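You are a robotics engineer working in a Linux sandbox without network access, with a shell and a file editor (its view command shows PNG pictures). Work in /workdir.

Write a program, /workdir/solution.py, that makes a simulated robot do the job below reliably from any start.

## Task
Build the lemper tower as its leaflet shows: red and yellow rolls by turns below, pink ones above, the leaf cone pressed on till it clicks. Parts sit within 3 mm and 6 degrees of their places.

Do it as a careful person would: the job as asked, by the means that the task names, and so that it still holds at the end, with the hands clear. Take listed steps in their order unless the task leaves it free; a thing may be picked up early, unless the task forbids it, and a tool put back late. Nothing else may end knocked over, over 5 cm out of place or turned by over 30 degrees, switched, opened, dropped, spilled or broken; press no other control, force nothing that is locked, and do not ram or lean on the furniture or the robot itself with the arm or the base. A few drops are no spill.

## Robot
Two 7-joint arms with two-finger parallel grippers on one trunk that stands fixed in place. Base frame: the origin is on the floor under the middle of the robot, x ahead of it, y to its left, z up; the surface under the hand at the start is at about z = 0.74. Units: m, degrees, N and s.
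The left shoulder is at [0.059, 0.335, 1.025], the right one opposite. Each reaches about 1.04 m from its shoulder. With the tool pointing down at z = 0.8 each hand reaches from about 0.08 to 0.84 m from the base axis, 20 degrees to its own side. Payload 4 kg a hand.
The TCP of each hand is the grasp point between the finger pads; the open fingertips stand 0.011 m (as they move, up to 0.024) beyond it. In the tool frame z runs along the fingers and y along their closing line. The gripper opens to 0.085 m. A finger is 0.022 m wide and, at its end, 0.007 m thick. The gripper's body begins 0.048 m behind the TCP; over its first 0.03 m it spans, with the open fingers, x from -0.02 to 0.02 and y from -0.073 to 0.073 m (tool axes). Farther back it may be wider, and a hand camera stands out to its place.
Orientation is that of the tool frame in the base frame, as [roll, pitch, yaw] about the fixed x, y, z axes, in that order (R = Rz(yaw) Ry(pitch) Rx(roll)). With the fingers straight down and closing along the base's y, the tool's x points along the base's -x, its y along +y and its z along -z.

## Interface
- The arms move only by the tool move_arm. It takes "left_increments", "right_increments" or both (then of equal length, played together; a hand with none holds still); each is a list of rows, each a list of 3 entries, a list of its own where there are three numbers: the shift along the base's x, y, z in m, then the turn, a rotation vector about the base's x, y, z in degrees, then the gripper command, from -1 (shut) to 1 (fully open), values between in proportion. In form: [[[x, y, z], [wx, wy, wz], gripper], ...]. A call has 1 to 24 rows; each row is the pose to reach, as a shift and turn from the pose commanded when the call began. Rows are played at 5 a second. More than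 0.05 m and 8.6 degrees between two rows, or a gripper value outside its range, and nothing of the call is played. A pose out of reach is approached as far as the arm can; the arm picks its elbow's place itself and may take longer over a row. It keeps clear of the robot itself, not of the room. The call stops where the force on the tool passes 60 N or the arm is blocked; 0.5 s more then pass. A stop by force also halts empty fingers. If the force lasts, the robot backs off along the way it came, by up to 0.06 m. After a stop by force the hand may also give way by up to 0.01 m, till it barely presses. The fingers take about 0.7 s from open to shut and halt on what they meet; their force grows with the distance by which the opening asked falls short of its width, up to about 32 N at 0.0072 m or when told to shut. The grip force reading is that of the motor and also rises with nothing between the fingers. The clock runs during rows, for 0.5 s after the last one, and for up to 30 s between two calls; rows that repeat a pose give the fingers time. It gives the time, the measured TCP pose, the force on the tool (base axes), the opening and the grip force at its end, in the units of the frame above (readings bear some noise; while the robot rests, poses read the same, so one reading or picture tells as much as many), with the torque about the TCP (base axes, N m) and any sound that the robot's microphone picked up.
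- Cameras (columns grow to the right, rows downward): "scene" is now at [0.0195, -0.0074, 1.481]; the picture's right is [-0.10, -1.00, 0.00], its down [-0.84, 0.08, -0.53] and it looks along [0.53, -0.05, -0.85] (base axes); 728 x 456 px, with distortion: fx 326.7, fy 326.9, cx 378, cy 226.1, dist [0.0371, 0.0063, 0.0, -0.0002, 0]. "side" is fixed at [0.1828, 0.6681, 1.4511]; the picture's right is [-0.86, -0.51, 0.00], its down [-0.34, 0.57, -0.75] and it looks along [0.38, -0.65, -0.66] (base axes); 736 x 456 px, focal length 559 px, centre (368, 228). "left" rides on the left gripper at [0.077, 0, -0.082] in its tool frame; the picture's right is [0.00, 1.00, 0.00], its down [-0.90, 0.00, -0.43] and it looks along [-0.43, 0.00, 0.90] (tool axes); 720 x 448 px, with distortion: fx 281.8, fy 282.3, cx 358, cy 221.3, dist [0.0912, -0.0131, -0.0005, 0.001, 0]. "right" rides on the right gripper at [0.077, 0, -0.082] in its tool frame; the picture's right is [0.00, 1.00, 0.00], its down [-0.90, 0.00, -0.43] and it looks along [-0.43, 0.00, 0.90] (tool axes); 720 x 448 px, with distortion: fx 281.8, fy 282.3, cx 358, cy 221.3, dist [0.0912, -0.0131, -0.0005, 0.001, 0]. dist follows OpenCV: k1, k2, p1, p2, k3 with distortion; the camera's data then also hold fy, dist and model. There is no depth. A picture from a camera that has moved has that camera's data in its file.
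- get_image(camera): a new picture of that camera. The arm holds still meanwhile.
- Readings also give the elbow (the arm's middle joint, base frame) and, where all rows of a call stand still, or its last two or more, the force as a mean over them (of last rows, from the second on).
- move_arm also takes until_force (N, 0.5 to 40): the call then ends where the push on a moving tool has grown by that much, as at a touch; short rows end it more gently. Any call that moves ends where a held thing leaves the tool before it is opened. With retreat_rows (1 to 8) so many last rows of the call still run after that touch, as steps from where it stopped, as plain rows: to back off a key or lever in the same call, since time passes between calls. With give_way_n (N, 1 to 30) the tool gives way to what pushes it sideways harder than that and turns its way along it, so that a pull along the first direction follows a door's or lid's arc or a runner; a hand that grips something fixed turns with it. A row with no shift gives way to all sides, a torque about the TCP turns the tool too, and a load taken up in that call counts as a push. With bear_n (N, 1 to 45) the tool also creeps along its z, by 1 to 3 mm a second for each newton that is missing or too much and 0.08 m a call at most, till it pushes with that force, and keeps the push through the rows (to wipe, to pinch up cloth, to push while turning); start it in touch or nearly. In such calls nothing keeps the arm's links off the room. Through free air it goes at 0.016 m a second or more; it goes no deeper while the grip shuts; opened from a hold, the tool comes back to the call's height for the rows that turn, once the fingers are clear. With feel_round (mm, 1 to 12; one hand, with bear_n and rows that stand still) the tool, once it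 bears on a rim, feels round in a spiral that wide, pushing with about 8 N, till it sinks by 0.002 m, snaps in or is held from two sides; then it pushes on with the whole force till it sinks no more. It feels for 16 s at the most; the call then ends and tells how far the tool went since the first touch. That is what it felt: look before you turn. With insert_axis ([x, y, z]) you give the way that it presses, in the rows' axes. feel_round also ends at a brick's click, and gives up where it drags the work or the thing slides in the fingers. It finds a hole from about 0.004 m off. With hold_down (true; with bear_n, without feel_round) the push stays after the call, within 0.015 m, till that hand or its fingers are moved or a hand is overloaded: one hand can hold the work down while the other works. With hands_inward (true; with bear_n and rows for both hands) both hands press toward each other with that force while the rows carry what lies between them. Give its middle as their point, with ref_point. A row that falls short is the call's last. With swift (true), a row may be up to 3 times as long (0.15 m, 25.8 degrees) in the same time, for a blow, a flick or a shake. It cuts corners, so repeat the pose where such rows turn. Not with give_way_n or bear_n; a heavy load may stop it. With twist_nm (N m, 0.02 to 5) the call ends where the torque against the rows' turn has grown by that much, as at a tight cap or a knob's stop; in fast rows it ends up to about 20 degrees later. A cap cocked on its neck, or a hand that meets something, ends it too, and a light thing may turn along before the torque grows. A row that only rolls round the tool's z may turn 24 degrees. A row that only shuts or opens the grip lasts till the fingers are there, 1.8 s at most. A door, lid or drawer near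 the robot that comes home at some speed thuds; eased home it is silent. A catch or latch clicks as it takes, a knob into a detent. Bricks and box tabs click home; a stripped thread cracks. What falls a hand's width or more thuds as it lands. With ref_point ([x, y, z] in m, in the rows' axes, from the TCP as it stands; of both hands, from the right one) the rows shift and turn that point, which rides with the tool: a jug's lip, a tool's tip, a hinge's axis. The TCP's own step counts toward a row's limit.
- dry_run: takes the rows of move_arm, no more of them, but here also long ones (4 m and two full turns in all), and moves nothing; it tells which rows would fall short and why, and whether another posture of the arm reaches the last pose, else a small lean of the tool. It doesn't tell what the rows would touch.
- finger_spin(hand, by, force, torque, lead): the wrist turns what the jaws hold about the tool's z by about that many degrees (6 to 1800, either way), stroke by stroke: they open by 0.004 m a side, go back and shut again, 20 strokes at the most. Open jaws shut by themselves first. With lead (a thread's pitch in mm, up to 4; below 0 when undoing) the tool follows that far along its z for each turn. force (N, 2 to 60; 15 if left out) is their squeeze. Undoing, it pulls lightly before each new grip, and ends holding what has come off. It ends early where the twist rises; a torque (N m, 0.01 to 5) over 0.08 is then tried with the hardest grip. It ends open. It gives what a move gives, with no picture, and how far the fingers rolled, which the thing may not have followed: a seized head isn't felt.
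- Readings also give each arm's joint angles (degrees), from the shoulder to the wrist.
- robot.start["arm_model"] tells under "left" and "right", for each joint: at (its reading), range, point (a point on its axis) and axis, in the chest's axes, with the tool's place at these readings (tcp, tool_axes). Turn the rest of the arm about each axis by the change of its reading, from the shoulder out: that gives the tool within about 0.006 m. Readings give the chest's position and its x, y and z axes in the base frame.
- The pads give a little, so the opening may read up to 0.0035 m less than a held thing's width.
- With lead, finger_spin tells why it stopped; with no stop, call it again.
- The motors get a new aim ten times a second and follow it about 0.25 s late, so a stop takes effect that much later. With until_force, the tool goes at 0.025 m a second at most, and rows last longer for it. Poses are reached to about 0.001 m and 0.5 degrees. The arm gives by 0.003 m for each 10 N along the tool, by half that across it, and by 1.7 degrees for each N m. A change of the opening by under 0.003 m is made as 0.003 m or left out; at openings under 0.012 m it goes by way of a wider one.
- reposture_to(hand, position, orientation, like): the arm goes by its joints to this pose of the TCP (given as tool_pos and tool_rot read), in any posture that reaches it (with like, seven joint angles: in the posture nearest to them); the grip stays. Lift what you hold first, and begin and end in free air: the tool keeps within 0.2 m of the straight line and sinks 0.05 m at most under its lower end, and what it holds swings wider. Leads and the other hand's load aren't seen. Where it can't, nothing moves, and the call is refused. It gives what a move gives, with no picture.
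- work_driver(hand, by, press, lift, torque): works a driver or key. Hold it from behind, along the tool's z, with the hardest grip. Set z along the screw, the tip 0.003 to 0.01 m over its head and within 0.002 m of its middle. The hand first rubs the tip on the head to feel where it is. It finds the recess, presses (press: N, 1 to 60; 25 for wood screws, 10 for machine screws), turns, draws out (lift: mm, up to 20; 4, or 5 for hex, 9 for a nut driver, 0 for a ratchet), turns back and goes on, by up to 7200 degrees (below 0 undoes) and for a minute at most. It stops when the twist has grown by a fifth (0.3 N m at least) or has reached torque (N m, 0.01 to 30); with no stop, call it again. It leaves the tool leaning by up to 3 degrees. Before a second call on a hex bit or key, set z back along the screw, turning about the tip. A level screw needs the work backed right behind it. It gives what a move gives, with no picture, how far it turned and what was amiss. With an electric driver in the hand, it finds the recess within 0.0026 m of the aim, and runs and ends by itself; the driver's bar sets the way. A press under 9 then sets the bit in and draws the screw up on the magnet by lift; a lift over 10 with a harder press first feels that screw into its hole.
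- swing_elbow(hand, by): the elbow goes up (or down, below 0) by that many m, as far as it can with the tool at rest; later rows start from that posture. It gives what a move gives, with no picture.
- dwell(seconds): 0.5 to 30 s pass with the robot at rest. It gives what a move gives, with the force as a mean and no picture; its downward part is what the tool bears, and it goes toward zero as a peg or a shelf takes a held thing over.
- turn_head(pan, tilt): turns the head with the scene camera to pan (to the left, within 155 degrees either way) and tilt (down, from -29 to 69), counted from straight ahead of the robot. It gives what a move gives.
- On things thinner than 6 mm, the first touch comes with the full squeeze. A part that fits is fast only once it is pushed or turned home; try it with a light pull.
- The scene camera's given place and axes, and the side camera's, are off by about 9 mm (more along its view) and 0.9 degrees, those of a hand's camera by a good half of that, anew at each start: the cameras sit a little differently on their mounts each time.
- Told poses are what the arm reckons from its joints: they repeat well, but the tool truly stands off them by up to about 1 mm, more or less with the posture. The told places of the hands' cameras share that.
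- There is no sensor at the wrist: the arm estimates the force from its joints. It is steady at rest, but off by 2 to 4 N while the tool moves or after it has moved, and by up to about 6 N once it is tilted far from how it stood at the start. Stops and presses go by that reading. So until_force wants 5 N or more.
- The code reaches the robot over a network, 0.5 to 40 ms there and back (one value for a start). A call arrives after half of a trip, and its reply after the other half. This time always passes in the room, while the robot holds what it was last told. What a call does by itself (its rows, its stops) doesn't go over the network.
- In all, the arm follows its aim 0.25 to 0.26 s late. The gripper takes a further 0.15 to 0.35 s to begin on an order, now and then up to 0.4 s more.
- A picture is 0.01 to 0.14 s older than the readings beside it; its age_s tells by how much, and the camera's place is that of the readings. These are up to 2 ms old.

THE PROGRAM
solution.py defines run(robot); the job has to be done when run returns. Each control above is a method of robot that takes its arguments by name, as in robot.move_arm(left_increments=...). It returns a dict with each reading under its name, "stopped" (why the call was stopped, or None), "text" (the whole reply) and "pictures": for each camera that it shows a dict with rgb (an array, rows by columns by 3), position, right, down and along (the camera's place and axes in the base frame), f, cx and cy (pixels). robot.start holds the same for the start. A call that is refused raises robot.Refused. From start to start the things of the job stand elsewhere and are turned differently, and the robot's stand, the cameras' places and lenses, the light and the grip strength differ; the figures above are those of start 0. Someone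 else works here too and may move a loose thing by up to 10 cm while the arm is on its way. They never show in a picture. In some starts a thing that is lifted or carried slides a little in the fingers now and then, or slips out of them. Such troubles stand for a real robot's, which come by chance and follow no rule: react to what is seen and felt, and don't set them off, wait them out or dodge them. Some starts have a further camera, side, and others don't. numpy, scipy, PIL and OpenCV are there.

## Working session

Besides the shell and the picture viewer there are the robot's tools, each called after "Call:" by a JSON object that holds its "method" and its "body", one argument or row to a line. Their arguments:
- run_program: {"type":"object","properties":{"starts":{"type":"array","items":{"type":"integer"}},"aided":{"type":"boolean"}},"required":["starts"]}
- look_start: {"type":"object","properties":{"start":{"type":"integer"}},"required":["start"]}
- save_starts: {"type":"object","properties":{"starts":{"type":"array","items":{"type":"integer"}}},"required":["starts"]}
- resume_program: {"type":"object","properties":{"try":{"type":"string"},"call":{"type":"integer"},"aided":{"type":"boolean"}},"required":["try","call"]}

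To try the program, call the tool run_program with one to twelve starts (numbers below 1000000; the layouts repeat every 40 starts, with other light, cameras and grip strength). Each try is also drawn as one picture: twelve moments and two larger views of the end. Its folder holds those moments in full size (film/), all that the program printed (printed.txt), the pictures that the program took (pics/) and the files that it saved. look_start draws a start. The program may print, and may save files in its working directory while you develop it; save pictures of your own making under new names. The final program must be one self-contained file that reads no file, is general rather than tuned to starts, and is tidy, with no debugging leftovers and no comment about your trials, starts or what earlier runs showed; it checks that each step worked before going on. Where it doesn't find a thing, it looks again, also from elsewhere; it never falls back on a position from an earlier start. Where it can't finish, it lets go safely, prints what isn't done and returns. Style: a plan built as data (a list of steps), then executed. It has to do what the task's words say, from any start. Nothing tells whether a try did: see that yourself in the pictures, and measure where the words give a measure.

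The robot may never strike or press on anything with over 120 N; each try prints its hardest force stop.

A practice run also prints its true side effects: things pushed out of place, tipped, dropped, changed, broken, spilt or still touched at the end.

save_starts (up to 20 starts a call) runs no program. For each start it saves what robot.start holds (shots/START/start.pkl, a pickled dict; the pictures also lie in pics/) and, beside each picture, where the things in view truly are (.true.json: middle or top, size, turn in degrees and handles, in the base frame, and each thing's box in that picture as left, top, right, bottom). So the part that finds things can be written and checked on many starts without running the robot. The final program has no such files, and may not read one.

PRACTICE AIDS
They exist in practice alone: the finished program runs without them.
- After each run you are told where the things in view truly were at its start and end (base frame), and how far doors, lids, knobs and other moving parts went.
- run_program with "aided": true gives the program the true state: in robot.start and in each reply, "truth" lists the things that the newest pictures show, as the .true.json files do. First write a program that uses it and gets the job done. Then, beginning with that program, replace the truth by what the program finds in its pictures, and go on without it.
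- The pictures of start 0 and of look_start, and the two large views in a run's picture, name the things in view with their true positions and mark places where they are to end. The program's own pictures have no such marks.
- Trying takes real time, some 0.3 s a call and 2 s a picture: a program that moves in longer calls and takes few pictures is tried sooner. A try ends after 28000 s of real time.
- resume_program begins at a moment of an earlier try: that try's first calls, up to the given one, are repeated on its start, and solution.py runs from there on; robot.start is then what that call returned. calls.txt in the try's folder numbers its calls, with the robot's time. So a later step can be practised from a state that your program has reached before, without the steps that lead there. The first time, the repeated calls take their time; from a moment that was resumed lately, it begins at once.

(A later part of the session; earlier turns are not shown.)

```bash
cd /workdir && cat src/10_head.py src/20_view.py src/30_shapes.py
```

```text
"""Builds the lemper tower: red and yellow rolls by turns on the base, the spacer, the upper
tier, pink rolls over the yellow ones, and the leaf cone pressed on till it clicks.

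The parts are found by fitting their known shapes to the hand cameras' pictures. Lengths are in
metres, angles in degrees, and poses are 4 x 4 matrices in the robot's base frame.
"""
from collections import namedtuple
from dataclasses import dataclass
from functools import cached_property, lru_cache
from itertools import product

import cv2
import numpy as np
from scipy import ndimage
from scipy.spatial.transform import Rotation

TABLE_Z = 0.740
BOARD_Z = 0.749
BOARD_SIZE = (0.245, 0.860)
WORK_AREA = ((0.10, 1.00), (-0.84, 0.84))

X, Y, Z = np.eye(3)
DOWN = np.diag([-1.0, 1, -1, 1])


class Trouble(Exception):
    """An attempt went wrong; the step may be tried again."""


# ---------------------------------------------------------------------------------- geometry

def unit(v):
    return v / np.maximum(np.linalg.norm(v, axis=-1, keepdims=True), 1e-12)


def pose(position=(0, 0, 0), rotation=np.eye(3)):
    matrix = np.eye(4)
    matrix[:3, :3], matrix[:3, 3] = rotation, position
    return matrix


def turn(axis, degrees):
    return pose(rotation=cv2.Rodrigues(np.asarray(axis, float) * np.radians(degrees))[0])


def twist(step):
    """The pose for a shift and a rotation vector in radians."""
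    return pose(step[:3], cv2.Rodrigues(np.array(step[3:], float))[0])


def inverse(p):
    return pose(-p[:3, :3].T @ p[:3, 3], p[:3, :3].T)


def apply(p, points):
    return np.asarray(points) @ p[:3, :3].T + p[:3, 3]


def shifted(p, shift):
    return pose(shift) @ p


def turned(p, axis, degrees, pivot=None):
    """The pose turned about an axis of the base frame through the pivot (its own origin)."""
    pivot = p[:3, 3] if pivot is None else np.asarray(pivot)
    return pose(pivot) @ turn(axis, degrees) @ pose(-pivot) @ p


def rotvec(start, end):
    """The turn from one pose to another, in base axes and degrees."""
    return Rotation.from_matrix(end[:3, :3] @ start[:3, :3].T).as_rotvec(degrees=True)


def distance(a, b):
    return float(np.linalg.norm(a[:3, 3] - b[:3, 3]))


def swing(a, b):
    return float(np.linalg.norm(rotvec(a, b)))


def angle(u, v):
    return float(np.degrees(np.arccos(np.clip(unit(u) @ unit(v), -1, 1))))


def tilt(p):
    return angle(p[:3, 2], Z)


def heading(v):
    return float(np.degrees(np.arctan2(v[1], v[0])))


def wrap(degrees, period=360):
    return (degrees + period / 2) % period - period / 2


def ramp(value, low, high):
    return np.clip((value - low) / (high - low), 0, 1)


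def spokes(count):
    a = (np.arange(count) + 0.5) * 2 * np.pi / count
    return np.c_[np.cos(a), np.sin(a), np.zeros(count)]


def box_points(low, high, step):
    """Points on the faces of a box."""
    axes = [np.linspace(a, b, max(2, int(np.ceil((b - a) / step)) + 1)) for a, b in zip(low, high)]
    grid = np.stack(np.meshgrid(*axes), -1).reshape(-1, 3)
    return grid[(np.isclose(grid, low) | np.isclose(grid, high)).any(1)]


def behind_boxes(eye, points, boxes):
    """Which points a box, given by two corners, hides from the eye."""
    boxes = np.asarray(boxes)
    rays = points - eye
    rays = np.where(np.abs(rays) < 1e-9, 1e-9, rays)
    t = (boxes[:, :, None, :] - eye) / rays
    near, far = t.min(1).max(-1), t.max(1).min(-1)
    return ((near < far) & (near < 1) & (far > 0)).any(0)


def finger_reach(opening):
    """How far the fingertips stand beyond the tool's point."""
    return np.interp(opening, [0, 0.025, 0.046, 0.065, 0.085], [0.024, 0.0235, 0.0215, 0.0175, 0.011])


def gripper_boxes(opening):
    """The hand's outline as boxes in the tool frame; the first two are the finger pads."""
    half, tip = opening / 2, finger_reach(opening)
    finger = [((-0.011, half, tip - 0.0375), (0.011, half + 0.0075, tip)),
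              ((-0.014, half + 0.002, tip - 0.045), (0.014, half + 0.016, tip - 0.031)),
              ((-0.019, half - 0.002, tip - 0.060), (0.019, half + 0.031, tip - 0.040)),
              ((-0.020, 0.0, -0.095), (0.020, 0.073, -0.048))]
    boxes = []
    for (x0, y0, z0), (x1, y1, z1) in finger:
        boxes += [((x0, y0, z0), (x1, y1, z1)), ((x0, -y1, z0), (x1, -y0, z1))]
    return np.array(boxes + [((-0.054, -0.018, -0.120), (-0.030, 0.018, -0.084)),
                             ((-0.038, -0.038, -0.150), (0.038, 0.038, -0.097)),
                             ((0.062, -0.015, -0.115), (0.099, 0.015, -0.083)),
                             ((0.0, -0.046, -0.175), (0.086, 0.046, -0.146)),
                             ((-0.046, -0.046, -0.360), (0.046, 0.046, -0.150))])


# ---------------------------------------------------------------------------------- pictures

COLOURS = ("table", "wood", "bamboo", "green", "red", "yellow", "pink", "white", "dark")
TABLE, WOOD, BAMBOO, GREEN, RED, YELLOW, PINK, WHITE, DARK = range(len(COLOURS))
WOOD_CHROMA = np.array([0.25, -0.40])
TABLE_CHROMA = np.array([-0.155, 0.03])


def log_colours(rgb):
    """ln(R/G), ln(B/G) and ln(G) of each pixel."""
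    red, green, blue = np.log(cv2.GaussianBlur(rgb, (0, 0), 0.7) + 6).transpose(2, 0, 1)
    return red - green, blue - green, green


class Camera:
    """What is learnt about one camera: how it sits on its mount, and its colour cast."""

    def __init__(self):
        self.mount = np.eye(4)
        self.counts = np.zeros((200, 200))

    def cast(self, a, b, light):
        """The chroma shift that puts the board's and the table's colours where they belong."""
        lit = light > 4.0
        self.counts += np.histogram2d(a[lit], b[lit], 200, [(-1, 1)] * 2)[0]
        density = np.sqrt(ndimage.gaussian_filter(self.counts, 1.5))
        shifts = np.mgrid[-15:16, -15:16].reshape(2, -1).T
        wood, table = (density[tuple((shifts + np.floor(c * 100 + 100).astype(int)).T)]
                       for c in (WOOD_CHROMA, TABLE_CHROMA))
        return shifts[np.argmax(wood * table)] / 100

    def classify(self, rgb):
        """How much each pixel looks like each of COLOURS, from 0 to 1."""
        a, b, light = log_colours(rgb)
        da, db = self.cast(a, b, light) + WOOD_CHROMA
        a, b = a - da, b - db
        table = ramp(np.hypot(a + 0.41, b - 0.42), 0.15, 0.09) * ramp(light, 3.6, 4.0)
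        brown = ramp(np.abs(b + 0.03), 0.30, 0.20) * ramp(light, 3.4, 3.8)
        wood = brown * ramp(a, -0.085, -0.045) * ramp(a, 0.25, 0.15)
        maps = [table,
                wood,
                brown * ramp(a, -0.045, -0.085) * ramp(a, -0.30, -0.22) + wood / 2,
                ramp(a, -0.17, -0.29) * ramp(b + a, -0.02, -0.16),
                ramp(a, 0.35, 0.55),
                ramp(b, -0.35, -0.6) * ramp(a, -0.26, -0.16),
                ramp(a + b, 0.25, 0.45) * ramp(b, 0.2, 0.33) * ramp(a, 0.55, 0.40),
                ramp(np.hypot(a + 0.2, b - 0.27), 0.22, 0.12) * ramp(light, 4.5, 4.9),
                ramp(light, 4.4, 3.9)]
        return np.stack(maps, -1).astype(np.float32)


class View:
    """A hand camera's picture, with the camera's place and the hand that is in the way."""

    def __init__(self, picture, camera, tool, opening):
        self.camera, self.tool, self.opening = camera, tool, opening
        axes = np.array([picture["right"], picture["down"], picture["along"]], float).T
        self.told = pose(picture["position"], Rotation.from_matrix(axes).as_matrix())
        self.focal = np.array([picture["f"], picture.get("fy", picture["f"])])
        self.centre = np.array([picture["cx"], picture["cy"]])
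        self.dist = np.array(picture.get("dist", np.zeros(5)), float)
        rgb = picture["rgb"].astype(np.float32)
        self.size = np.array(rgb.shape[1::-1])
        self.rgb = cv2.GaussianBlur(rgb, (0, 0), 0.6)
        self.maps = (camera.classify(rgb) * 255).astype(np.uint8)

    @property
    def pose(self):
        return self.told @ self.camera.mount

    @property
    def eye(self):
        return self.pose[:3, 3]

    def pixels(self, local):
        """The pixels of points that are given in the camera's own frame."""
        xy = local[..., :2] / np.maximum(local[..., 2:], 1e-3)
        x, y = xy[..., 0], xy[..., 1]
        k1, k2, p1, p2, k3 = self.dist
        r = np.minimum(x * x + y * y, 3.0)
        gain = 1 + r * (k1 + r * (k2 + r * k3))
        bent = np.stack([x * gain + 2 * p1 * x * y + p2 * (r + 2 * x * x),
                         y * gain + 2 * p2 * x * y + p1 * (r + 2 * y * y)], -1)
        return bent * self.focal + self.centre

    def project(self, points):
        return self.pixels(apply(inverse(self.pose), points))

    def on_level(self, pixels, z):
        """Where the rays of these pixels meet the level z."""
        matrix = np.array([[self.focal[0], 0, self.centre[0]], [0, self.focal[1], self.centre[1]], [0, 0, 1]])
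        xy = cv2.undistortPoints(np.array(pixels, float).reshape(-1, 1, 2), matrix, self.dist).reshape(-1, 2)
        rays = np.c_[xy, np.ones(len(xy))] @ self.pose[:3, :3].T
        return self.eye + rays * ((z - self.eye[2]) / np.minimum(rays[:, 2], -1e-3))[:, None]

    def inside(self, pixels, border=3):
        return ((pixels > border) & (pixels < self.size - 1 - border)).all(-1)

    def colour(self, pixels, which):
        """How much the pixels look like the colour, or each like its own colour."""
        at = np.clip(np.rint(pixels), 0, self.size - 1).astype(int)
        return self.maps[at[..., 1], at[..., 0], which] / 255

    def sees(self, points, others=()):
        """Which points lie in the picture and behind neither the hand nor one of the things."""
        seen = self.inside(self.project(points))
        eye = self.eye
        screens = [(self.tool, gripper_boxes(self.opening)[:8] + [[-0.002], [0.002]])]
        if len(points):
            middle = points.mean(0)
            ray, spread = unit(middle - eye), np.linalg.norm(points - middle, axis=1).max()
            for thing in others:
                offset = thing.pose[:3, 3] - eye
                if offset @ offset - (offset @ ray) ** 2 < (spread + thing.shape.size) ** 2:
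                    screens.append((thing.pose, thing.shape.screens))
        for place, boxes in screens:
            back = inverse(place)
            seen[seen] = ~behind_boxes(apply(back, eye), apply(back, points[seen]), boxes)
        return seen

    def cover(self, things):
        """The pixels that show the things, with a little to spare."""
        mask = np.zeros(self.size[::-1], np.uint8)
        for thing in things:
            r, top = thing.shape.post
            for corners in (thing.shape.corners, box_points((-r, -r, 0), (r, r, top), 1)):
                local = apply(inverse(self.pose) @ thing.pose, corners)
                if local[:, 2].min() > 0.02:
                    cv2.fillConvexPoly(mask, cv2.convexHull(np.rint(self.pixels(local)).astype(np.int32)), 1)
        return cv2.dilate(mask, np.ones((9, 9))) > 0


# ------------------------------------------------------------------------------------ shapes

ANY = -1
Edges = namedtuple("Edges", "points along outward inner outer")
Skin = namedtuple("Skin", "points normals colours")
Grip = namedtuple("Grip", "tool width opening cost")


def edges(points, along, outward, inner, outer=ANY, keep=slice(None)):
    """Samples of a visible edge, with the colours on its inner and its outer side."""
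    count = len(points)
    return Edges(points[keep], *(np.broadcast_to(v, (count, 3))[keep] for v in (along, outward)),
                 *(np.broadcast_to(c, count)[keep] for c in (inner, outer)))


def joined(parts):
    return type(parts[0])(*(np.concatenate(column) for column in zip(*parts)))


def facing(eye, points, normals):
    return (unit(eye - points) * normals).sum(-1)


def bore_edges(eye, radius, z, side):
    """The dark mouth of a bore in an end face that looks along side * Z."""
    out = spokes(20)
    points = out * radius + z * Z
    return edges(points, np.cross(Z, out), out, DARK, keep=facing(eye, points, side * Z) > 0.4)


def lathe(profile, step):
    """Evenly spread points and normals on a solid of revolution; profile lists (radius, z)."""
    points, normals = [], []
    for (r0, z0), (r1, z1) in zip(profile, profile[1:]):
        length = np.hypot(r1 - r0, z1 - z0)
        rings = max(1, round(length / step))
        for t in (np.arange(rings) + 0.5) / rings:
            radius = r0 + t * (r1 - r0)
            out = spokes(max(3, round(2 * np.pi * radius * length / rings / step ** 2)))
            points.append(out * radius + (z0 + t * (z1 - z0)) * Z)
            normals.append((out * (z1 - z0) - (r1 - r0) * Z) / length)
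    return np.concatenate(points), np.concatenate(normals)


def grip_on(point, frame, lean, bite, width, cost=0.0, play=0.007):
    """The jaws close along the frame's y; their tips reach bite past the point, leaning from its z."""
    tool = pose(point) @ frame @ turn(Y, lean) @ DOWN @ pose((bite - finger_reach(width)) * Z)
    return Grip(tool, width, width + 2 * play, cost)


class Convex:
    """A convex part: corners span it, paint() colours it, marks() are the edges drawn on it.

    rests are the ways it may lie, twins the turns that leave it looking the same. It is sought
    where its cue colour shows on one of its levels. screens are boxes that stand for what it hides.
    """
    step, size, blob, scan, period, post = 0.004, 0.04, 0.008, (0.018, 0.003, 15), 180, (0, 0)
    soft, round, steady, sure, flips = False, True, 2, 0.40, [np.eye(4)]

    @property
    def solid(self):
        return self.skin.points

    def pressed(self, axis, opening):
        """The shape that it has between jaws that close along this axis."""
        return self

    def square(self, place):
        """The same pose, spun so that the shape's grips suit the way it lies."""
        if not 20 < tilt(place) < 160:
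            return place
        return place @ turn(Z, wrap(heading(place[2, :3]), 180))

    def outline(self, eye):
        ahead = unit(self.corners.mean(0) - eye)
        across = np.linalg.svd(ahead[None])[2][1:]
        rays = self.corners - eye
        flat = rays @ across.T / (rays @ ahead)[:, None]
        loop = self.corners[cv2.convexHull(flat.astype(np.float32), returnPoints=False)[:, 0]]
        steps = np.roll(loop, -1, 0) - loop
        lengths = np.linalg.norm(steps - np.outer(steps @ ahead, ahead), axis=1)
        run = np.r_[0, np.cumsum(lengths)]
        at = np.arange(0.001, run[-1], 0.0025)
        k = np.searchsorted(run, at) - 1
        points = loop[k] + steps[k] * ((at - run[k]) / lengths[k])[:, None]
        outward = unit(np.cross(steps[k], points - eye))
        outward *= np.sign(((points - self.corners.mean(0)) * outward).sum(1))[:, None]
        return edges(points, unit(steps[k]), outward, self.paint(points))

    def edges(self, eye):
        return joined([self.outline(eye), *self.marks(eye)])

    def visible(self, eye):
        """How much of its area each point of the skin shows to the eye."""
        return np.maximum(facing(eye, self.skin.points, self.skin.normals) - 0.15, 0)


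class Roll(Convex):
    """A soft roll lies along its y; the diamond on its band looks along its z."""
    count, levels, taper = 3, (0.030,), 0.915
    soft, round, steady, sure, flips = True, False, 4, 0.5, [turn(Y, a) for a in (0, 90, 180, 270)]
    core = np.array([0.038, 0.060, 0.034])

    def __init__(self, colour, squash=np.ones(3)):
        self.name, self.cue = f"{COLOURS[colour]} roll", colour
        self.half = np.array([0.0201, 0.0298, 0.0175]) * squash
        self.band, self.diamond = 0.017 * squash[1], np.array([0.0117, 0.0084]) * squash[:2]
        ring, _ = self.section(40)
        rings = ((self.band, 1), (self.half[1], self.taper))
        self.corners = np.concatenate([ring * scale + side * y * Y for y, scale in rings for side in (1, -1)])
        ring, normals = self.section(32)
        points = [ring * (1 if abs(y) < self.band else 0.95) + y * Y for y in np.arange(-0.028, 0.029, self.step)]
        normals = [normals] * len(points)
        cap = np.array(list(product(np.arange(-0.014, 0.015, self.step), [0], np.arange(-0.012, 0.013, self.step))))
        for side in (1, -1):
            points.append(cap + side * self.half[1] * Y)
            normals.append(np.tile(side * Y, (len(cap), 1)))
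        points = np.concatenate(points)
        self.skin = Skin(points, np.concatenate(normals), self.paint(points))
        self.screens = np.array([(-self.half * s, self.half * s) for s in ((1, 1, 0.7), (0.7, 1, 1))])
        self.rests = [*self.flips, turn(X, 90)]
        self.twins = [np.eye(4), turn(Z, 180)]
        frames = ((turn(Z, 90), 0.0), (np.eye(4), 1.5), (turn(X, 90), 0.5))
        self.grips = [grip_on((0, 0, 0), frame, lean, bite, width, cost + extra, play)
                      for (frame, cost), width in zip(frames, self.core) for lean in range(0, 360, 15)
                      for bite, extra, play in ((0.007, 0, 0.007), (0.002, 1, 0.005))]

    def square(self, place):
        return place

    def pressed(self, axis, opening):
        closing = np.abs(axis) > 0.8
        return Roll(self.cue, np.where(closing, np.minimum(opening / self.core, 1), 1))

    def section(self, count):
        """Evenly spaced points round the band, with their normals."""
        out = spokes(360)[:, [0, 2, 1]]
        out /= ((np.abs(out) ** 3).sum(1) ** (1 / 3))[:, None]
        run = np.cumsum(np.linalg.norm((np.roll(out, -1, 0) - out) * self.half, axis=1))
        out = out[np.searchsorted(run, (np.arange(count) + 0.5) / count * run[-1])]
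        return out * self.half, unit(out * np.abs(out) / self.half)

    def paint(self, points):
        x, y, z = points.T
        diamond = (np.abs(x) / self.diamond[0] + np.abs(y) / self.diamond[1] < 1) & (z > 0)
        leaf = (np.abs(y) > self.band) | ((np.abs(x) < 0.005) & (z < 0))
        return np.where(leaf, GREEN, np.where(diamond, WHITE, self.cue))

    def marks(self, eye):
        ring, normals = self.section(48)
        for side in (1, -1):
            points = ring + side * self.band * Y
            yield edges(points, np.cross(Y, normals), side * Y, self.cue, GREEN, facing(eye, points, normals) > 0.3)
        t = np.linspace(0.2, 0.8, 4)[:, None]
        for sx, sy in product((1, -1), repeat=2):
            a, b = sx * self.diamond[0] * X, sy * self.diamond[1] * Y
            points = a + t * (b - a)
            points[:, 2] = self.half[2] * (1 - np.abs(points[:, 0] / self.half[0]) ** 3) ** (1 / 3)
            yield edges(points, unit(b - a), unit(a + b), WHITE, self.cue, facing(eye, points, Z) > 0.35)


class Spacer(Convex):
    """A tube along its z, about its middle."""
    name, count, cue, levels, step = "spacer", 1, BAMBOO, (0.018, 0.057), 0.003
    radius, length, bore = 0.0126, 0.058, 0.00645

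    def __init__(self):
        r, h = self.radius, self.length / 2
        self.corners = np.concatenate([spokes(36) * r + z * Z for z in (-h, h)])
        points, normals = lathe([(0, -h), (r, -h), (r, h), (0, h)], self.step)
        self.skin = Skin(points, normals, self.paint(points))
        self.screens = np.array([((-0.011, -0.011, -h), (0.011, 0.011, h))])
        self.rests = [np.eye(4), turn(Y, 90)]
        self.twins = [turn(Z, a) @ turn(Y, b) for a in range(0, 360, 30) for b in (0, 180)]
        self.grips = [grip_on(z * Z, np.eye(4), side * lean, bite, 2 * r, cost)
                      for side in (1, -1) for lean in (0, 30, 40, 50, 60, 75, 90)
                      for z, bite, cost in ((0.014, 0.010, 0), (0.012, 0.003, 0.7), (0.0, 0.007, 0.3))]

    def paint(self, points):
        return np.where(np.hypot(points[:, 0], points[:, 1]) < self.bore, DARK, BAMBOO)

    def marks(self, eye):
        out = spokes(32)
        for side in (1, -1):
            z = side * self.length / 2
            points = out * self.radius + z * Z
            yield bore_edges(eye, self.bore, z, side)
            yield edges(points, np.cross(Z, out), out, BAMBOO,
                        keep=(facing(eye, points, side * Z) > 0.3) & (facing(eye, points, out) > 0.1))


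class Cone(Convex):
    """The leaf cone stands on its gold collar, its tip along its z."""
    name, count, cue, levels, size, period = "cone", 1, GREEN, (0.024,), 0.08, 360
    radius, collar, leaf, length, bore = 0.0194, 0.0183, 0.0202, 0.075, 0.0063

    def __init__(self):
        profile = [(self.radius, 0), (self.leaf, self.collar), (0.0005, self.length)]
        self.corners = np.concatenate([spokes(48) * r + z * Z for r, z in profile])
        points, normals = lathe([(0, 0), *profile], self.step)
        self.skin = Skin(points, normals, self.paint(points))
        self.screens = np.array([((-r, -r, 0), (r, r, z)) for r, z in ((0.017, 0.027), (0.009, 0.05), (0.003, 0.07))])
        self.rests = [np.eye(4), turn(Y, 108), turn(Y, 90)]
        self.twins = [turn(Z, a) for a in range(0, 360, 30)]
        self.grips = [grip_on(z * Z, np.eye(4), side * lean, bite, 2 * self.leaf, cost)
                      for side in (1, -1) for lean in (35, 45, 55, 65, 75, 90, 105, 120)
                      for z, bite, cost in ((0.013, 0.010, 0), (0.014, 0.004, 0.7))]

    def paint(self, points):
        gold = np.where(np.hypot(points[:, 0], points[:, 1]) < self.bore, DARK, YELLOW)
        return np.where(points[:, 2] < self.collar - 1e-5, gold, GREEN)

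    def marks(self, eye):
        out = spokes(48)
        points = out * self.leaf + self.collar * Z
        yield edges(points, np.cross(Z, out), -Z, GREEN, YELLOW, facing(eye, points, out) > 0.3)
        yield bore_edges(eye, self.bore, 0, -1)


class Tray:
    """A round tray with fenced pockets about a post. Its first pocket lies along its x."""
    count, cue, levels, step, blob, scan = 1, BAMBOO, (0.013,), 0.004, 0.045, (0.036, 0.003, 3)
    soft, round, steady, sure, flips = False, False, 1, 0.5, [np.eye(4)]
    wall, half_width, half_length = 0.0032, 0.02265, 0.03355

    def __init__(self):
        x0, x1, y = self.reach - self.half_length, self.reach + self.half_length, self.half_width
        long, short = np.arange(x0 + 0.005, x1 - 0.005, self.step), np.arange(-0.016, 0.0161, self.step)
        walls = [(np.outer(long, X) + side * y * Y, Y) for side in (1, -1)]
        walls += [(np.outer(short, Y) + x * X, X) for x in (x0, x1)]
        r, top = self.post
        self.period, self.size = 360 / self.pockets, max(self.radius, top)
        self.twins = [turn(Z, k * self.period) for k in range(self.pockets)]
        self.lines = np.concatenate([apply(t, line) for t in self.twins for line, _ in walls])
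        self.across = np.concatenate([np.tile(apply(t, a), (len(line), 1)) for t in self.twins for line, a in walls])
        disc = [np.array([a, b, 0]) * self.radius for a, b in ((0.92, 0.38), (0.7, 0.7), (0.38, 0.92))]
        self.screens = np.array([((-r, -r, 0), (r, r, top))] + [(-c, c + (self.floor - 0.002) * Z) for c in disc])
        self.corners = np.concatenate([spokes(48) * self.radius + z * Z for z in (0, self.rim)])
        self.rests = [np.eye(4)]
        beside = np.concatenate([self.lines + side * 0.009 * self.across for side in (1, -1)])
        beside = beside[np.abs(np.linalg.norm(beside, axis=1) - self.radius / 2 - 0.005) < self.radius / 2 - 0.015]
        points = np.r_[self.lines + (self.floor + self.fence) / 2 * Z, beside[::2] + self.floor * Z]
        colours = np.where(np.arange(len(points)) < len(self.lines), GREEN, BAMBOO)
        self.skin = Skin(points, np.tile(Z, (len(points), 1)), colours)
        profile = [(self.radius, 0), (self.radius, self.rim), (self.radius - 0.006, self.rim),
                   (self.radius - 0.006, self.floor), (r, self.floor), (r, top), (0, top)]
        self.solid = np.r_[lathe(profile, 0.005)[0], self.lines + self.fence * Z]

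    def pressed(self, axis, opening):
        return self

    def square(self, place):
        return place

    def visible(self, eye):
        return ~behind_boxes(eye, self.skin.points, self.screens[:1]) * 1.0

    def edges(self, eye):
        parts = []
        for side in (1, -1):
            outward = side * self.across
            points = self.lines + outward * self.wall / 2
            points[:, 2] = np.where(facing(eye, points, outward) > 0, self.floor, self.fence)
            rays = eye - points
            at_rim = points + rays * ((self.rim - points[:, 2]) / rays[:, 2])[:, None]
            clear = np.hypot(*(at_rim + 0.002 * outward)[:, :2].T) < self.radius - 0.006
            parts.append(edges(points, np.cross(Z, outward), outward, GREEN,
                               keep=clear & ~behind_boxes(eye, points, self.screens[:1])))
        return joined(parts)

    def seat(self, k):
        """The pose of a roll in pocket k."""
        return turn(Z, k * self.period) @ pose((self.reach, 0, self.floor + Roll.core[2] / 2)) @ turn(Z, 90)


class Base(Tray):
    name, pockets, radius, rim, floor, fence = "base", 6, 0.1175, 0.021, 0.0128, 0.018
    reach, post = 0.0734, (0.006, 0.134)


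class Tier(Tray):
    name, pockets, radius, rim, floor, fence = "upper tier", 3, 0.090, 0.016, 0.008, 0.0138
    reach, post = 0.0488, (0.0125, 0.048)

    def __init__(self):
        super().__init__()
        self.grips = [grip_on(0.034 * Z, turn(Z, yaw), lean, bite, 2 * self.post[0], cost)
                      for yaw in range(0, 120, 20) for lean, bite, cost in
                      ((0, 0.014, 0), (20, 0.012, 0.5), (-20, 0.012, 0.5), (35, 0.009, 1), (-35, 0.009, 1))]
```

```bash
cd /workdir && cat src/40_fit.py src/45_find.py src/47_terrain.py
```

```text
# ----------------------------------------------------------------------------- fitting shapes

@dataclass(eq=False)
class Thing:
    """A part that has been found, and the tray that it sits on."""
    shape: object
    pose: np.ndarray
    on: object = None

    @property
    def middle(self):
        return apply(self.pose, self.shape.corners.mean(0))


def find_edges(view, shape, place, reach, others):
    """Looks across each expected edge, up to reach pixels, for the edge in the picture.

    Returns the shape's points, the edges' normals in the picture, the pixels found, their weights.
    """
    found = shape.edges(apply(inverse(place), view.eye))
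    found = Edges(*(column[view.sees(apply(place, found.points), others)] for column in found))
    if not len(found.points):
        return found.points, np.zeros((0, 2)), np.zeros((0, 2)), np.zeros(0)
    pixels, ahead, out = (view.project(apply(place, found.points + 1e-4 * v))
                          for v in (0, found.along, found.outward))
    normals = unit(ahead - pixels)[:, ::-1] * (1, -1)
    normals *= np.sign(((out - pixels) * normals).sum(1))[:, None]
    offsets = np.arange(-np.ceil(reach) - 3, np.ceil(reach) + 3.1, 0.5)
    line = (pixels[:, None] + offsets[:, None] * normals[:, None]).astype(np.float32)
    rgb = cv2.remap(view.rgb, line[..., 0], line[..., 1], cv2.INTER_CUBIC, borderMode=cv2.BORDER_REPLICATE)

    def at(values, k):
        return values[:, 6 + k:values.shape[1] - 6 + k]

    def contrast(k):
        return np.linalg.norm(at(rgb, k + 1) - at(rgb, k - 1), axis=-1)

    inner = view.colour(line, found.inner[:, None])
    outer = np.where(found.outer[:, None] == ANY, 1 - inner, view.colour(line, found.outer[:, None]))
    likely = (np.maximum.reduce([at(inner, k) for k in (-2, -3, -5)])
              * np.maximum.reduce([at(outer, k) for k in (3, 5)]))
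    likely = np.maximum(likely, 0.2 * (found.outer[:, None] == ANY))
    before, here, after = contrast(-1), contrast(0), contrast(1)
    offsets = offsets[6:-6]
    strength = likely * ramp(here, 2, 14) * ((here >= before) & (here > after))
    best = np.arange(len(pixels)), np.argmax(strength * here ** 0.3 * np.exp(-(offsets / reach) ** 2), 1)
    bend = np.minimum(before - 2 * here + after, -1e-6)[best]
    offset = offsets[best[1]] + np.clip(0.25 * (before - after)[best] / bend, -0.5, 0.5)
    return found.points, normals, pixels + offset[:, None] * normals, strength[best]


def edge_slopes(view, place, points, normals):
    """How the edges move in the picture as the thing, and as the camera, shifts and turns."""
    to_camera = inverse(view.pose)
    world = apply(place, points)
    local = apply(to_camera, world)
    pixels = view.pixels(local)
    slope = np.stack([((view.pixels(local + 1e-5 * a) - pixels) * normals).sum(1) for a in (X, Y, Z)], 1) / 1e-5
    outer = slope @ to_camera[:3, :3]
    return pixels, np.c_[outer, np.cross(world - place[:3, 3], outer)], -np.c_[slope, np.cross(local, slope)]


def fit(things, views, give, frame=np.eye(4), others=(), reaches=(6, 4, 3, 2, 1.5, 1.5), camera=None):
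    """Moves the things, as one body, till their edges lie on those in the views.

    give tells how far the first thing's pose may be off: three shifts and three turns along the
    frame's axes. With a camera, its mount is fitted too. Returns the first thing's new pose and
    the share of the edges that were found.
    """
    axes = np.kron(np.eye(2), frame[:3, :3])
    give = np.r_[give[:3], np.radians(give[3:]), 0.006, 0.006, 0.015, [0.012] * 3]
    free = slice(12 if camera else 6)
    guess = place = things[0].pose
    share = 0.0
    for reach in reaches:
        matches = []
        for view, thing in product(views, things):
            offset = inverse(guess) @ thing.pose
            points, *rest = find_edges(view, thing.shape, place @ offset, reach, [o for o in others if o is not thing])
            matches.append((view, apply(offset, points), *rest))
        for _ in range(2):
            rows, gaps, weights = [], [], []
            for view, points, normals, targets, strength in matches:
                pixels, own, mount = edge_slopes(view, place, points, normals)
                rows.append(np.c_[own @ axes, mount][:, free])
                gaps.append(((targets - pixels) * normals).sum(1))
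                weights.append(strength)
            rows, gaps, weights = (np.concatenate(v) for v in (rows, gaps, weights))
            if len(gaps) < 12:
                return guess, 0.0
            share = float(np.mean((weights > 0.15) * np.exp(-(gaps / 1.2) ** 2)))
            weights = weights / (1 + (gaps / (0.35 * reach)) ** 2) ** 2 / 2
            off = np.r_[place[:3, 3] - guess[:3, 3], np.radians(rotvec(guess, place))] @ axes
            if camera:
                off = np.r_[off, camera.mount[:3, 3], np.radians(rotvec(np.eye(4), camera.mount))]
            step = np.linalg.solve(rows.T @ (rows * weights[:, None]) + np.diag(give[free] ** -2.0),
                                   rows.T @ (weights * gaps) - off / give[free] ** 2)
            move = twist(axes @ step[:6])
            place = pose(place[:3, 3] + move[:3, 3], move[:3, :3] @ place[:3, :3])
            if camera:
                camera.mount = camera.mount @ twist(step[6:])
    return place, share


# ------------------------------------------------------------------------------ finding parts

CELL = 0.005
GRID = np.stack(np.meshgrid(*(np.arange(a, b, CELL) for a, b in WORK_AREA), [0], indexing="ij"), -1)[:, :, 0]
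EVEN_FLOOR = np.full(GRID.shape[:2], BOARD_Z)
LOOSE = (0.008, 0.008, 0.005, 12, 12, 15)
LIKELY, SURE = 0.36, 0.5


def showing(shape, place, view, others):
    """The share of the shape that the view shows, times its scale there in pixels a millimetre."""
    weights = shape.visible(apply(inverse(place), view.eye))
    seen = view.sees(apply(place, shape.skin.points[weights > 0]), others)
    share = (weights[weights > 0] * seen).sum() / weights.sum()
    return share, view.focal[0] / np.linalg.norm(view.eye - place[:3, 3]) / 1000


def best_views(shape, place, views, others, count):
    """Up to so many views that show the shape well and from different sides, and their joint worth."""
    worth = np.array([share ** 2 * scale * (share > 0.3 and scale > 0.45)
                      for share, scale in (showing(shape, place, view, others) for view in views)])
    rays = unit(np.array([view.eye for view in views]) - place[:3, 3])
    chosen, left = [], worth.copy()
    while len(chosen) < count and left.max() > 0:
        chosen.append(int(np.argmax(left)))
        left *= 0.4 + 0.6 * ramp(np.linalg.norm(rays - rays[chosen[-1]], axis=1), 0.1, 0.6)
        left[chosen] = 0
    return [views[k] for k in chosen], worth[chosen].sum()


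def agreement(shape, place, views, others, shifts=np.zeros((1, 3))):
    """How well the views' colours match the shape's at this place, for each of the shifts."""
    hits, area = np.zeros((len(shifts), len(COLOURS))), np.full(len(COLOURS), 1e-9)
    for view in views:
        weights = shape.visible(apply(inverse(place), view.eye))
        keep = np.flatnonzero(weights)
        keep = keep[view.sees(apply(place, shape.skin.points[keep]), others)]
        points, colours = apply(place, shape.skin.points[keep]), shape.skin.colours[keep]
        moves = view.project(place[:3, 3] + shifts) - view.project(place[:3, 3])
        shares = np.eye(len(COLOURS))[colours] * weights[keep, None] / np.linalg.norm(view.eye - place[:3, 3])
        hits += view.colour(view.project(points) + moves[:, None], colours) @ shares
        area += shares.sum(0)
    return (hits / np.sqrt(area)).sum(1) / np.sqrt(area).sum()


def refine(shape, guess, views, others, give=LOOSE, frame=np.eye(4)):
    """The fitted pose and its merit, from 0 to 1."""
    place, share = fit([Thing(shape, guess)], views, give, frame, others)
    return shape.square(place), float(np.sqrt(share) * agreement(shape, place, views, others)[0])


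def recognise(shape, guess, views, others, give):
    """Like refine, but also tries the other sides that the shape may have up."""
    return max((refine(shape, guess @ flip, views, others, give) for flip in shape.flips), key=lambda f: f[1])


def lying(shape, rest, point):
    """The pose in which the shape lies in this rest with its cue over the point."""
    corners = apply(rest, shape.corners)
    cue = apply(rest, shape.skin.points[shape.skin.colours == shape.cue].mean(0))
    return shifted(rest, (*(point[:2] - cue[:2]), point[2] - corners[:, 2].min()))


def scan(shape, rest, point, views, others):
    """The best of the poses in one rest, turned and shifted about the point."""
    span, step, degrees = shape.scan
    shifts = np.array(list(product(*[np.arange(-span, span + 1e-6, step)] * 2, [0])))
    upright = rest[2, 2] > 0.99 and shape.round
    best = (-1, None)
    for yaw in [0] if upright else np.arange(0, shape.period, degrees):
        place = lying(shape, turn(Z, yaw) @ rest, point)
        scores = agreement(shape, place, views, others, shifts)
        best = max(best, (scores.max(), shifted(place, shifts[np.argmax(scores)])), key=lambda b: b[0])
    return best


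def samples(views, points, colours, others=()):
    """For each view, how much the points look like each colour; nan where it shows the hand or a thing."""
    layers = np.full((len(colours), len(views), len(points)), np.nan, np.float32)
    for k, view in enumerate(views):
        seen = np.flatnonzero(np.linalg.norm(points - view.eye, axis=1) < 0.7)
        seen = seen[view.sees(points[seen])]
        column, row = np.rint(view.project(points[seen])).astype(int).T
        free = ~view.cover(others)[row, column]
        layers[:, k, seen[free]] = view.maps[row[free], column[free]][:, colours].T / 255
    return layers


def top_view(views, level, colours, others=()):
    points = (GRID + np.multiply.outer(level, Z)).reshape(-1, 3)
    return samples(views, points, colours, others).reshape(len(colours), -1, *GRID.shape[:2])


def average(layers):
    return np.nansum(layers, 0) / (np.isfinite(layers).sum(0) + 0.3)


def grown(mask, margin):
    """The cells within the margin of the mask."""
    return ndimage.distance_transform_edt(~mask) * CELL <= margin if mask.any() else mask


def footprints(things, margin):
    """The grid's cells that lie under the things, or within the margin of them."""
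    covered = np.zeros(GRID.shape[:2], np.uint8)
    for thing in things:
        cells = (apply(thing.pose, thing.shape.corners)[:, :2] - GRID[0, 0, :2]) / CELL
        cv2.fillConvexPoly(covered, cv2.convexHull(np.rint(cells[:, ::-1] * 16).astype(np.int32)), 1, shift=4)
    return grown(covered > 0, margin)


def seeds(shape, views, others, floor):
    """A map of where the shape's cue shows over the floor, apart from the things that are known."""
    others = [thing for thing in others if shape.cue == BAMBOO or not isinstance(thing.shape, Tray)]
    hints, area = np.zeros(floor.shape), np.isfinite(floor) & ~footprints(others, 0.005)
    for level in shape.levels:
        cue = average(ramp(top_view(views, np.nan_to_num(floor) + level, [shape.cue], others)[0], 0.55, 0.95))
        hints = np.maximum(hints, ndimage.gaussian_filter(cue * area, shape.blob / CELL) * area)
    return hints


def identify(shape, point, views, others):
    """The pose and merit of the best match of the shape near a point that it may lie on."""
    middle = lying(shape, shape.rests[0], point)
    views, worth = best_views(shape, middle, views, others, 5)
    if not views:
        return middle, 0.0
    found = sorted((scan(shape, rest, point, views[:3], others) for rest in shape.rests), key=lambda f: -f[0])
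    fits = [refine(shape, place, views, others) for score, place in found if score > max(0.35, 0.7 * found[0][0])]
    place, merit = max(fits, key=lambda f: f[1], default=(middle, 0.0))
    return place, merit * min(1, np.sqrt(worth * shape.size / 0.045))


def search(shape, views, others, wanted, floor):
    """Up to so many new things of this shape; floor tells the height at which each cell may bear one."""
    hints, found = seeds(shape, views, others, floor), []
    for _ in range(wanted + 7):
        cell = np.unravel_index(np.argmax(hints), hints.shape)
        if hints[cell] < 0.06 or sum(merit > SURE for merit, _ in found) == wanted:
            break
        known = [*others, *(thing for _, thing in found)]
        place, merit = identify(shape, GRID[cell] + floor[cell] * Z, views, known)
        thing = Thing(shape, place)
        hints[np.linalg.norm(GRID - GRID[cell], axis=-1) < 2.5 * shape.blob] = 0
        if merit > LIKELY and all(np.linalg.norm(thing.middle - other.middle) > 0.025 for other in known):
            found.append((merit, thing))
            hints[footprints([thing], 0.012)] = 0
    return [thing for _, thing in sorted(found, key=lambda f: -f[0])[:wanted]]


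# ----------------------------------------------------------------------------------- terrain

def largest(mask):
    labels, count = ndimage.label(mask)
    return labels == 1 + np.argmax(np.bincount(labels.ravel(), minlength=2)[1:]) if count else mask


def board_cells(evidence):
    """The cells of the board: where its rectangle covers the most evidence."""
    size = max(evidence.shape)
    best = (-np.inf, None)
    for degrees in np.arange(-90, 90, 0.5):
        matrix = cv2.getRotationMatrix2D((evidence.shape[1] / 2, evidence.shape[0] / 2), degrees, 1)
        matrix[1, 2] += (size - evidence.shape[0]) / 2
        sums = cv2.blur(cv2.warpAffine(evidence, matrix, (size, size)), tuple(round(s / CELL) | 1 for s in BOARD_SIZE[::-1]))
        _, score, _, at = cv2.minMaxLoc(sums)
        best = max(best, (score, matrix - np.c_[np.zeros((2, 2)), at]), key=lambda b: b[0])
    rows, columns = np.indices(evidence.shape)
    offsets = np.stack([columns, rows, np.ones_like(rows)], -1) @ best[1].T * CELL
    return (np.abs(offsets) < np.array(BOARD_SIZE[::-1]) / 2).all(-1)


def cells_at(points):
    cells = np.rint((points[..., :2] - GRID[0, 0, :2]) / CELL).astype(int)
    return tuple(np.moveaxis(np.clip(cells, 0, np.array(GRID.shape[:2]) - 1), -1, 0))


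class Terrain:
    """What is not a part: the table, the board, the leaflet and other clutter, as heights on the grid."""
    tall, leaflet_slope = 0.28, 3.0

    def __init__(self, views):
        table, white = top_view(views, TABLE_Z, [TABLE, WHITE])
        self.unseen = ~ndimage.binary_closing(np.isfinite(table).any(0), iterations=2)
        bare = ndimage.binary_opening((table > 0.7).any(0))
        outline = np.zeros(bare.shape, np.uint8)
        cv2.fillConvexPoly(outline, cv2.convexHull(np.argwhere(largest(bare))[:, ::-1].astype(np.int32)), 1)
        self.table = outline > 0
        wood, table = top_view(views, BOARD_Z, [WOOD, TABLE])
        self.board = board_cells(((average(wood) - average(table)) * self.table).astype(np.float32))
        self.support = np.where(self.board, BOARD_Z, TABLE_Z)
        foreign = ndimage.binary_opening(self.table & ~bare & ~self.board & ~self.unseen, iterations=2)
        front = largest(foreign & (average(white) > 0.3))
        self.leaflet = np.maximum.accumulate(ndimage.binary_closing(front, iterations=4))
        self.area = grown(self.table, 0.02) & ~self.leaflet
        self.lay_out(np.zeros(bare.shape))

    def lay_out(self, clutter):
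        """Sets the heights. The leaflet leans back from its foot."""
        leaflet = np.minimum(np.cumsum(self.leaflet, 0) * CELL * self.leaflet_slope, self.tall)
        self.taken = self.leaflet | (clutter > 0)
        self.heights = ndimage.maximum_filter(
            np.maximum(self.support, TABLE_Z + np.where(self.leaflet, leaflet, clutter)), 3)

    def ground(self, views, points, things):
        """Through which points some view sees the table or the board, and which points any view sees."""
        table, wood = samples(views, points, [TABLE, WOOD], things)
        board = grown(self.board, CELL)
        for layer, view in zip(wood, views):
            rays = points - view.eye
            layer *= board[cells_at(view.eye + rays * ((BOARD_Z - view.eye[2]) / np.minimum(rays[:, 2:], -1e-3)))]
        return (table + wood > 0.7).any(0), np.isfinite(table).any(0)

    def measure(self, views, things):
        """Gives the clutter, which is all that the things do not account for, the heights it may have."""
        inner = ~grown(~self.table, 0.01) & ~footprints(things, 0.003) & ~self.leaflet
        free, seen = self.ground(views, GRID[inner] + self.support[inner][:, None] * Z, things)
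        clutter = np.zeros_like(inner)
        clutter[inner] = seen & ~free
        clutter = ndimage.binary_opening(clutter, np.ones((3, 3)))
        levels = np.r_[0.004:0.06:0.006, 0.06:self.tall:0.02]
        points = (GRID[clutter][:, None] + (TABLE_Z + levels)[:, None] * Z).reshape(-1, 3)
        free = self.ground(views, points, things)[0].reshape(-1, len(levels))
        heights = np.zeros(inner.shape)
        heights[clutter] = np.where(free.any(1), levels[free.argmax(1)], self.tall)
        self.flatten_sieve(heights, average(top_view(views, TABLE_Z, [WOOD, YELLOW], things).sum(0)))
        self.lay_out(np.where(self.unseen, self.tall, heights))

    @staticmethod
    def flatten_sieve(heights, golden):
        """A small round golden patch is the sieve disc, which is flat but for its knob."""
        labels, count = ndimage.label(heights > 0)
        for patch in (labels == k + 1 for k in range(count)):
            middle, radius = cv2.minEnclosingCircle(GRID[patch][:, :2].astype(np.float32) * 1000)
            if 30 < radius < 55 and golden[patch].mean() > 0.3:
                knob = np.linalg.norm(GRID[patch][:, :2] * 1000 - middle, axis=1) < 10
                heights[patch] = np.where(knob, 0.021, 0.004)
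```

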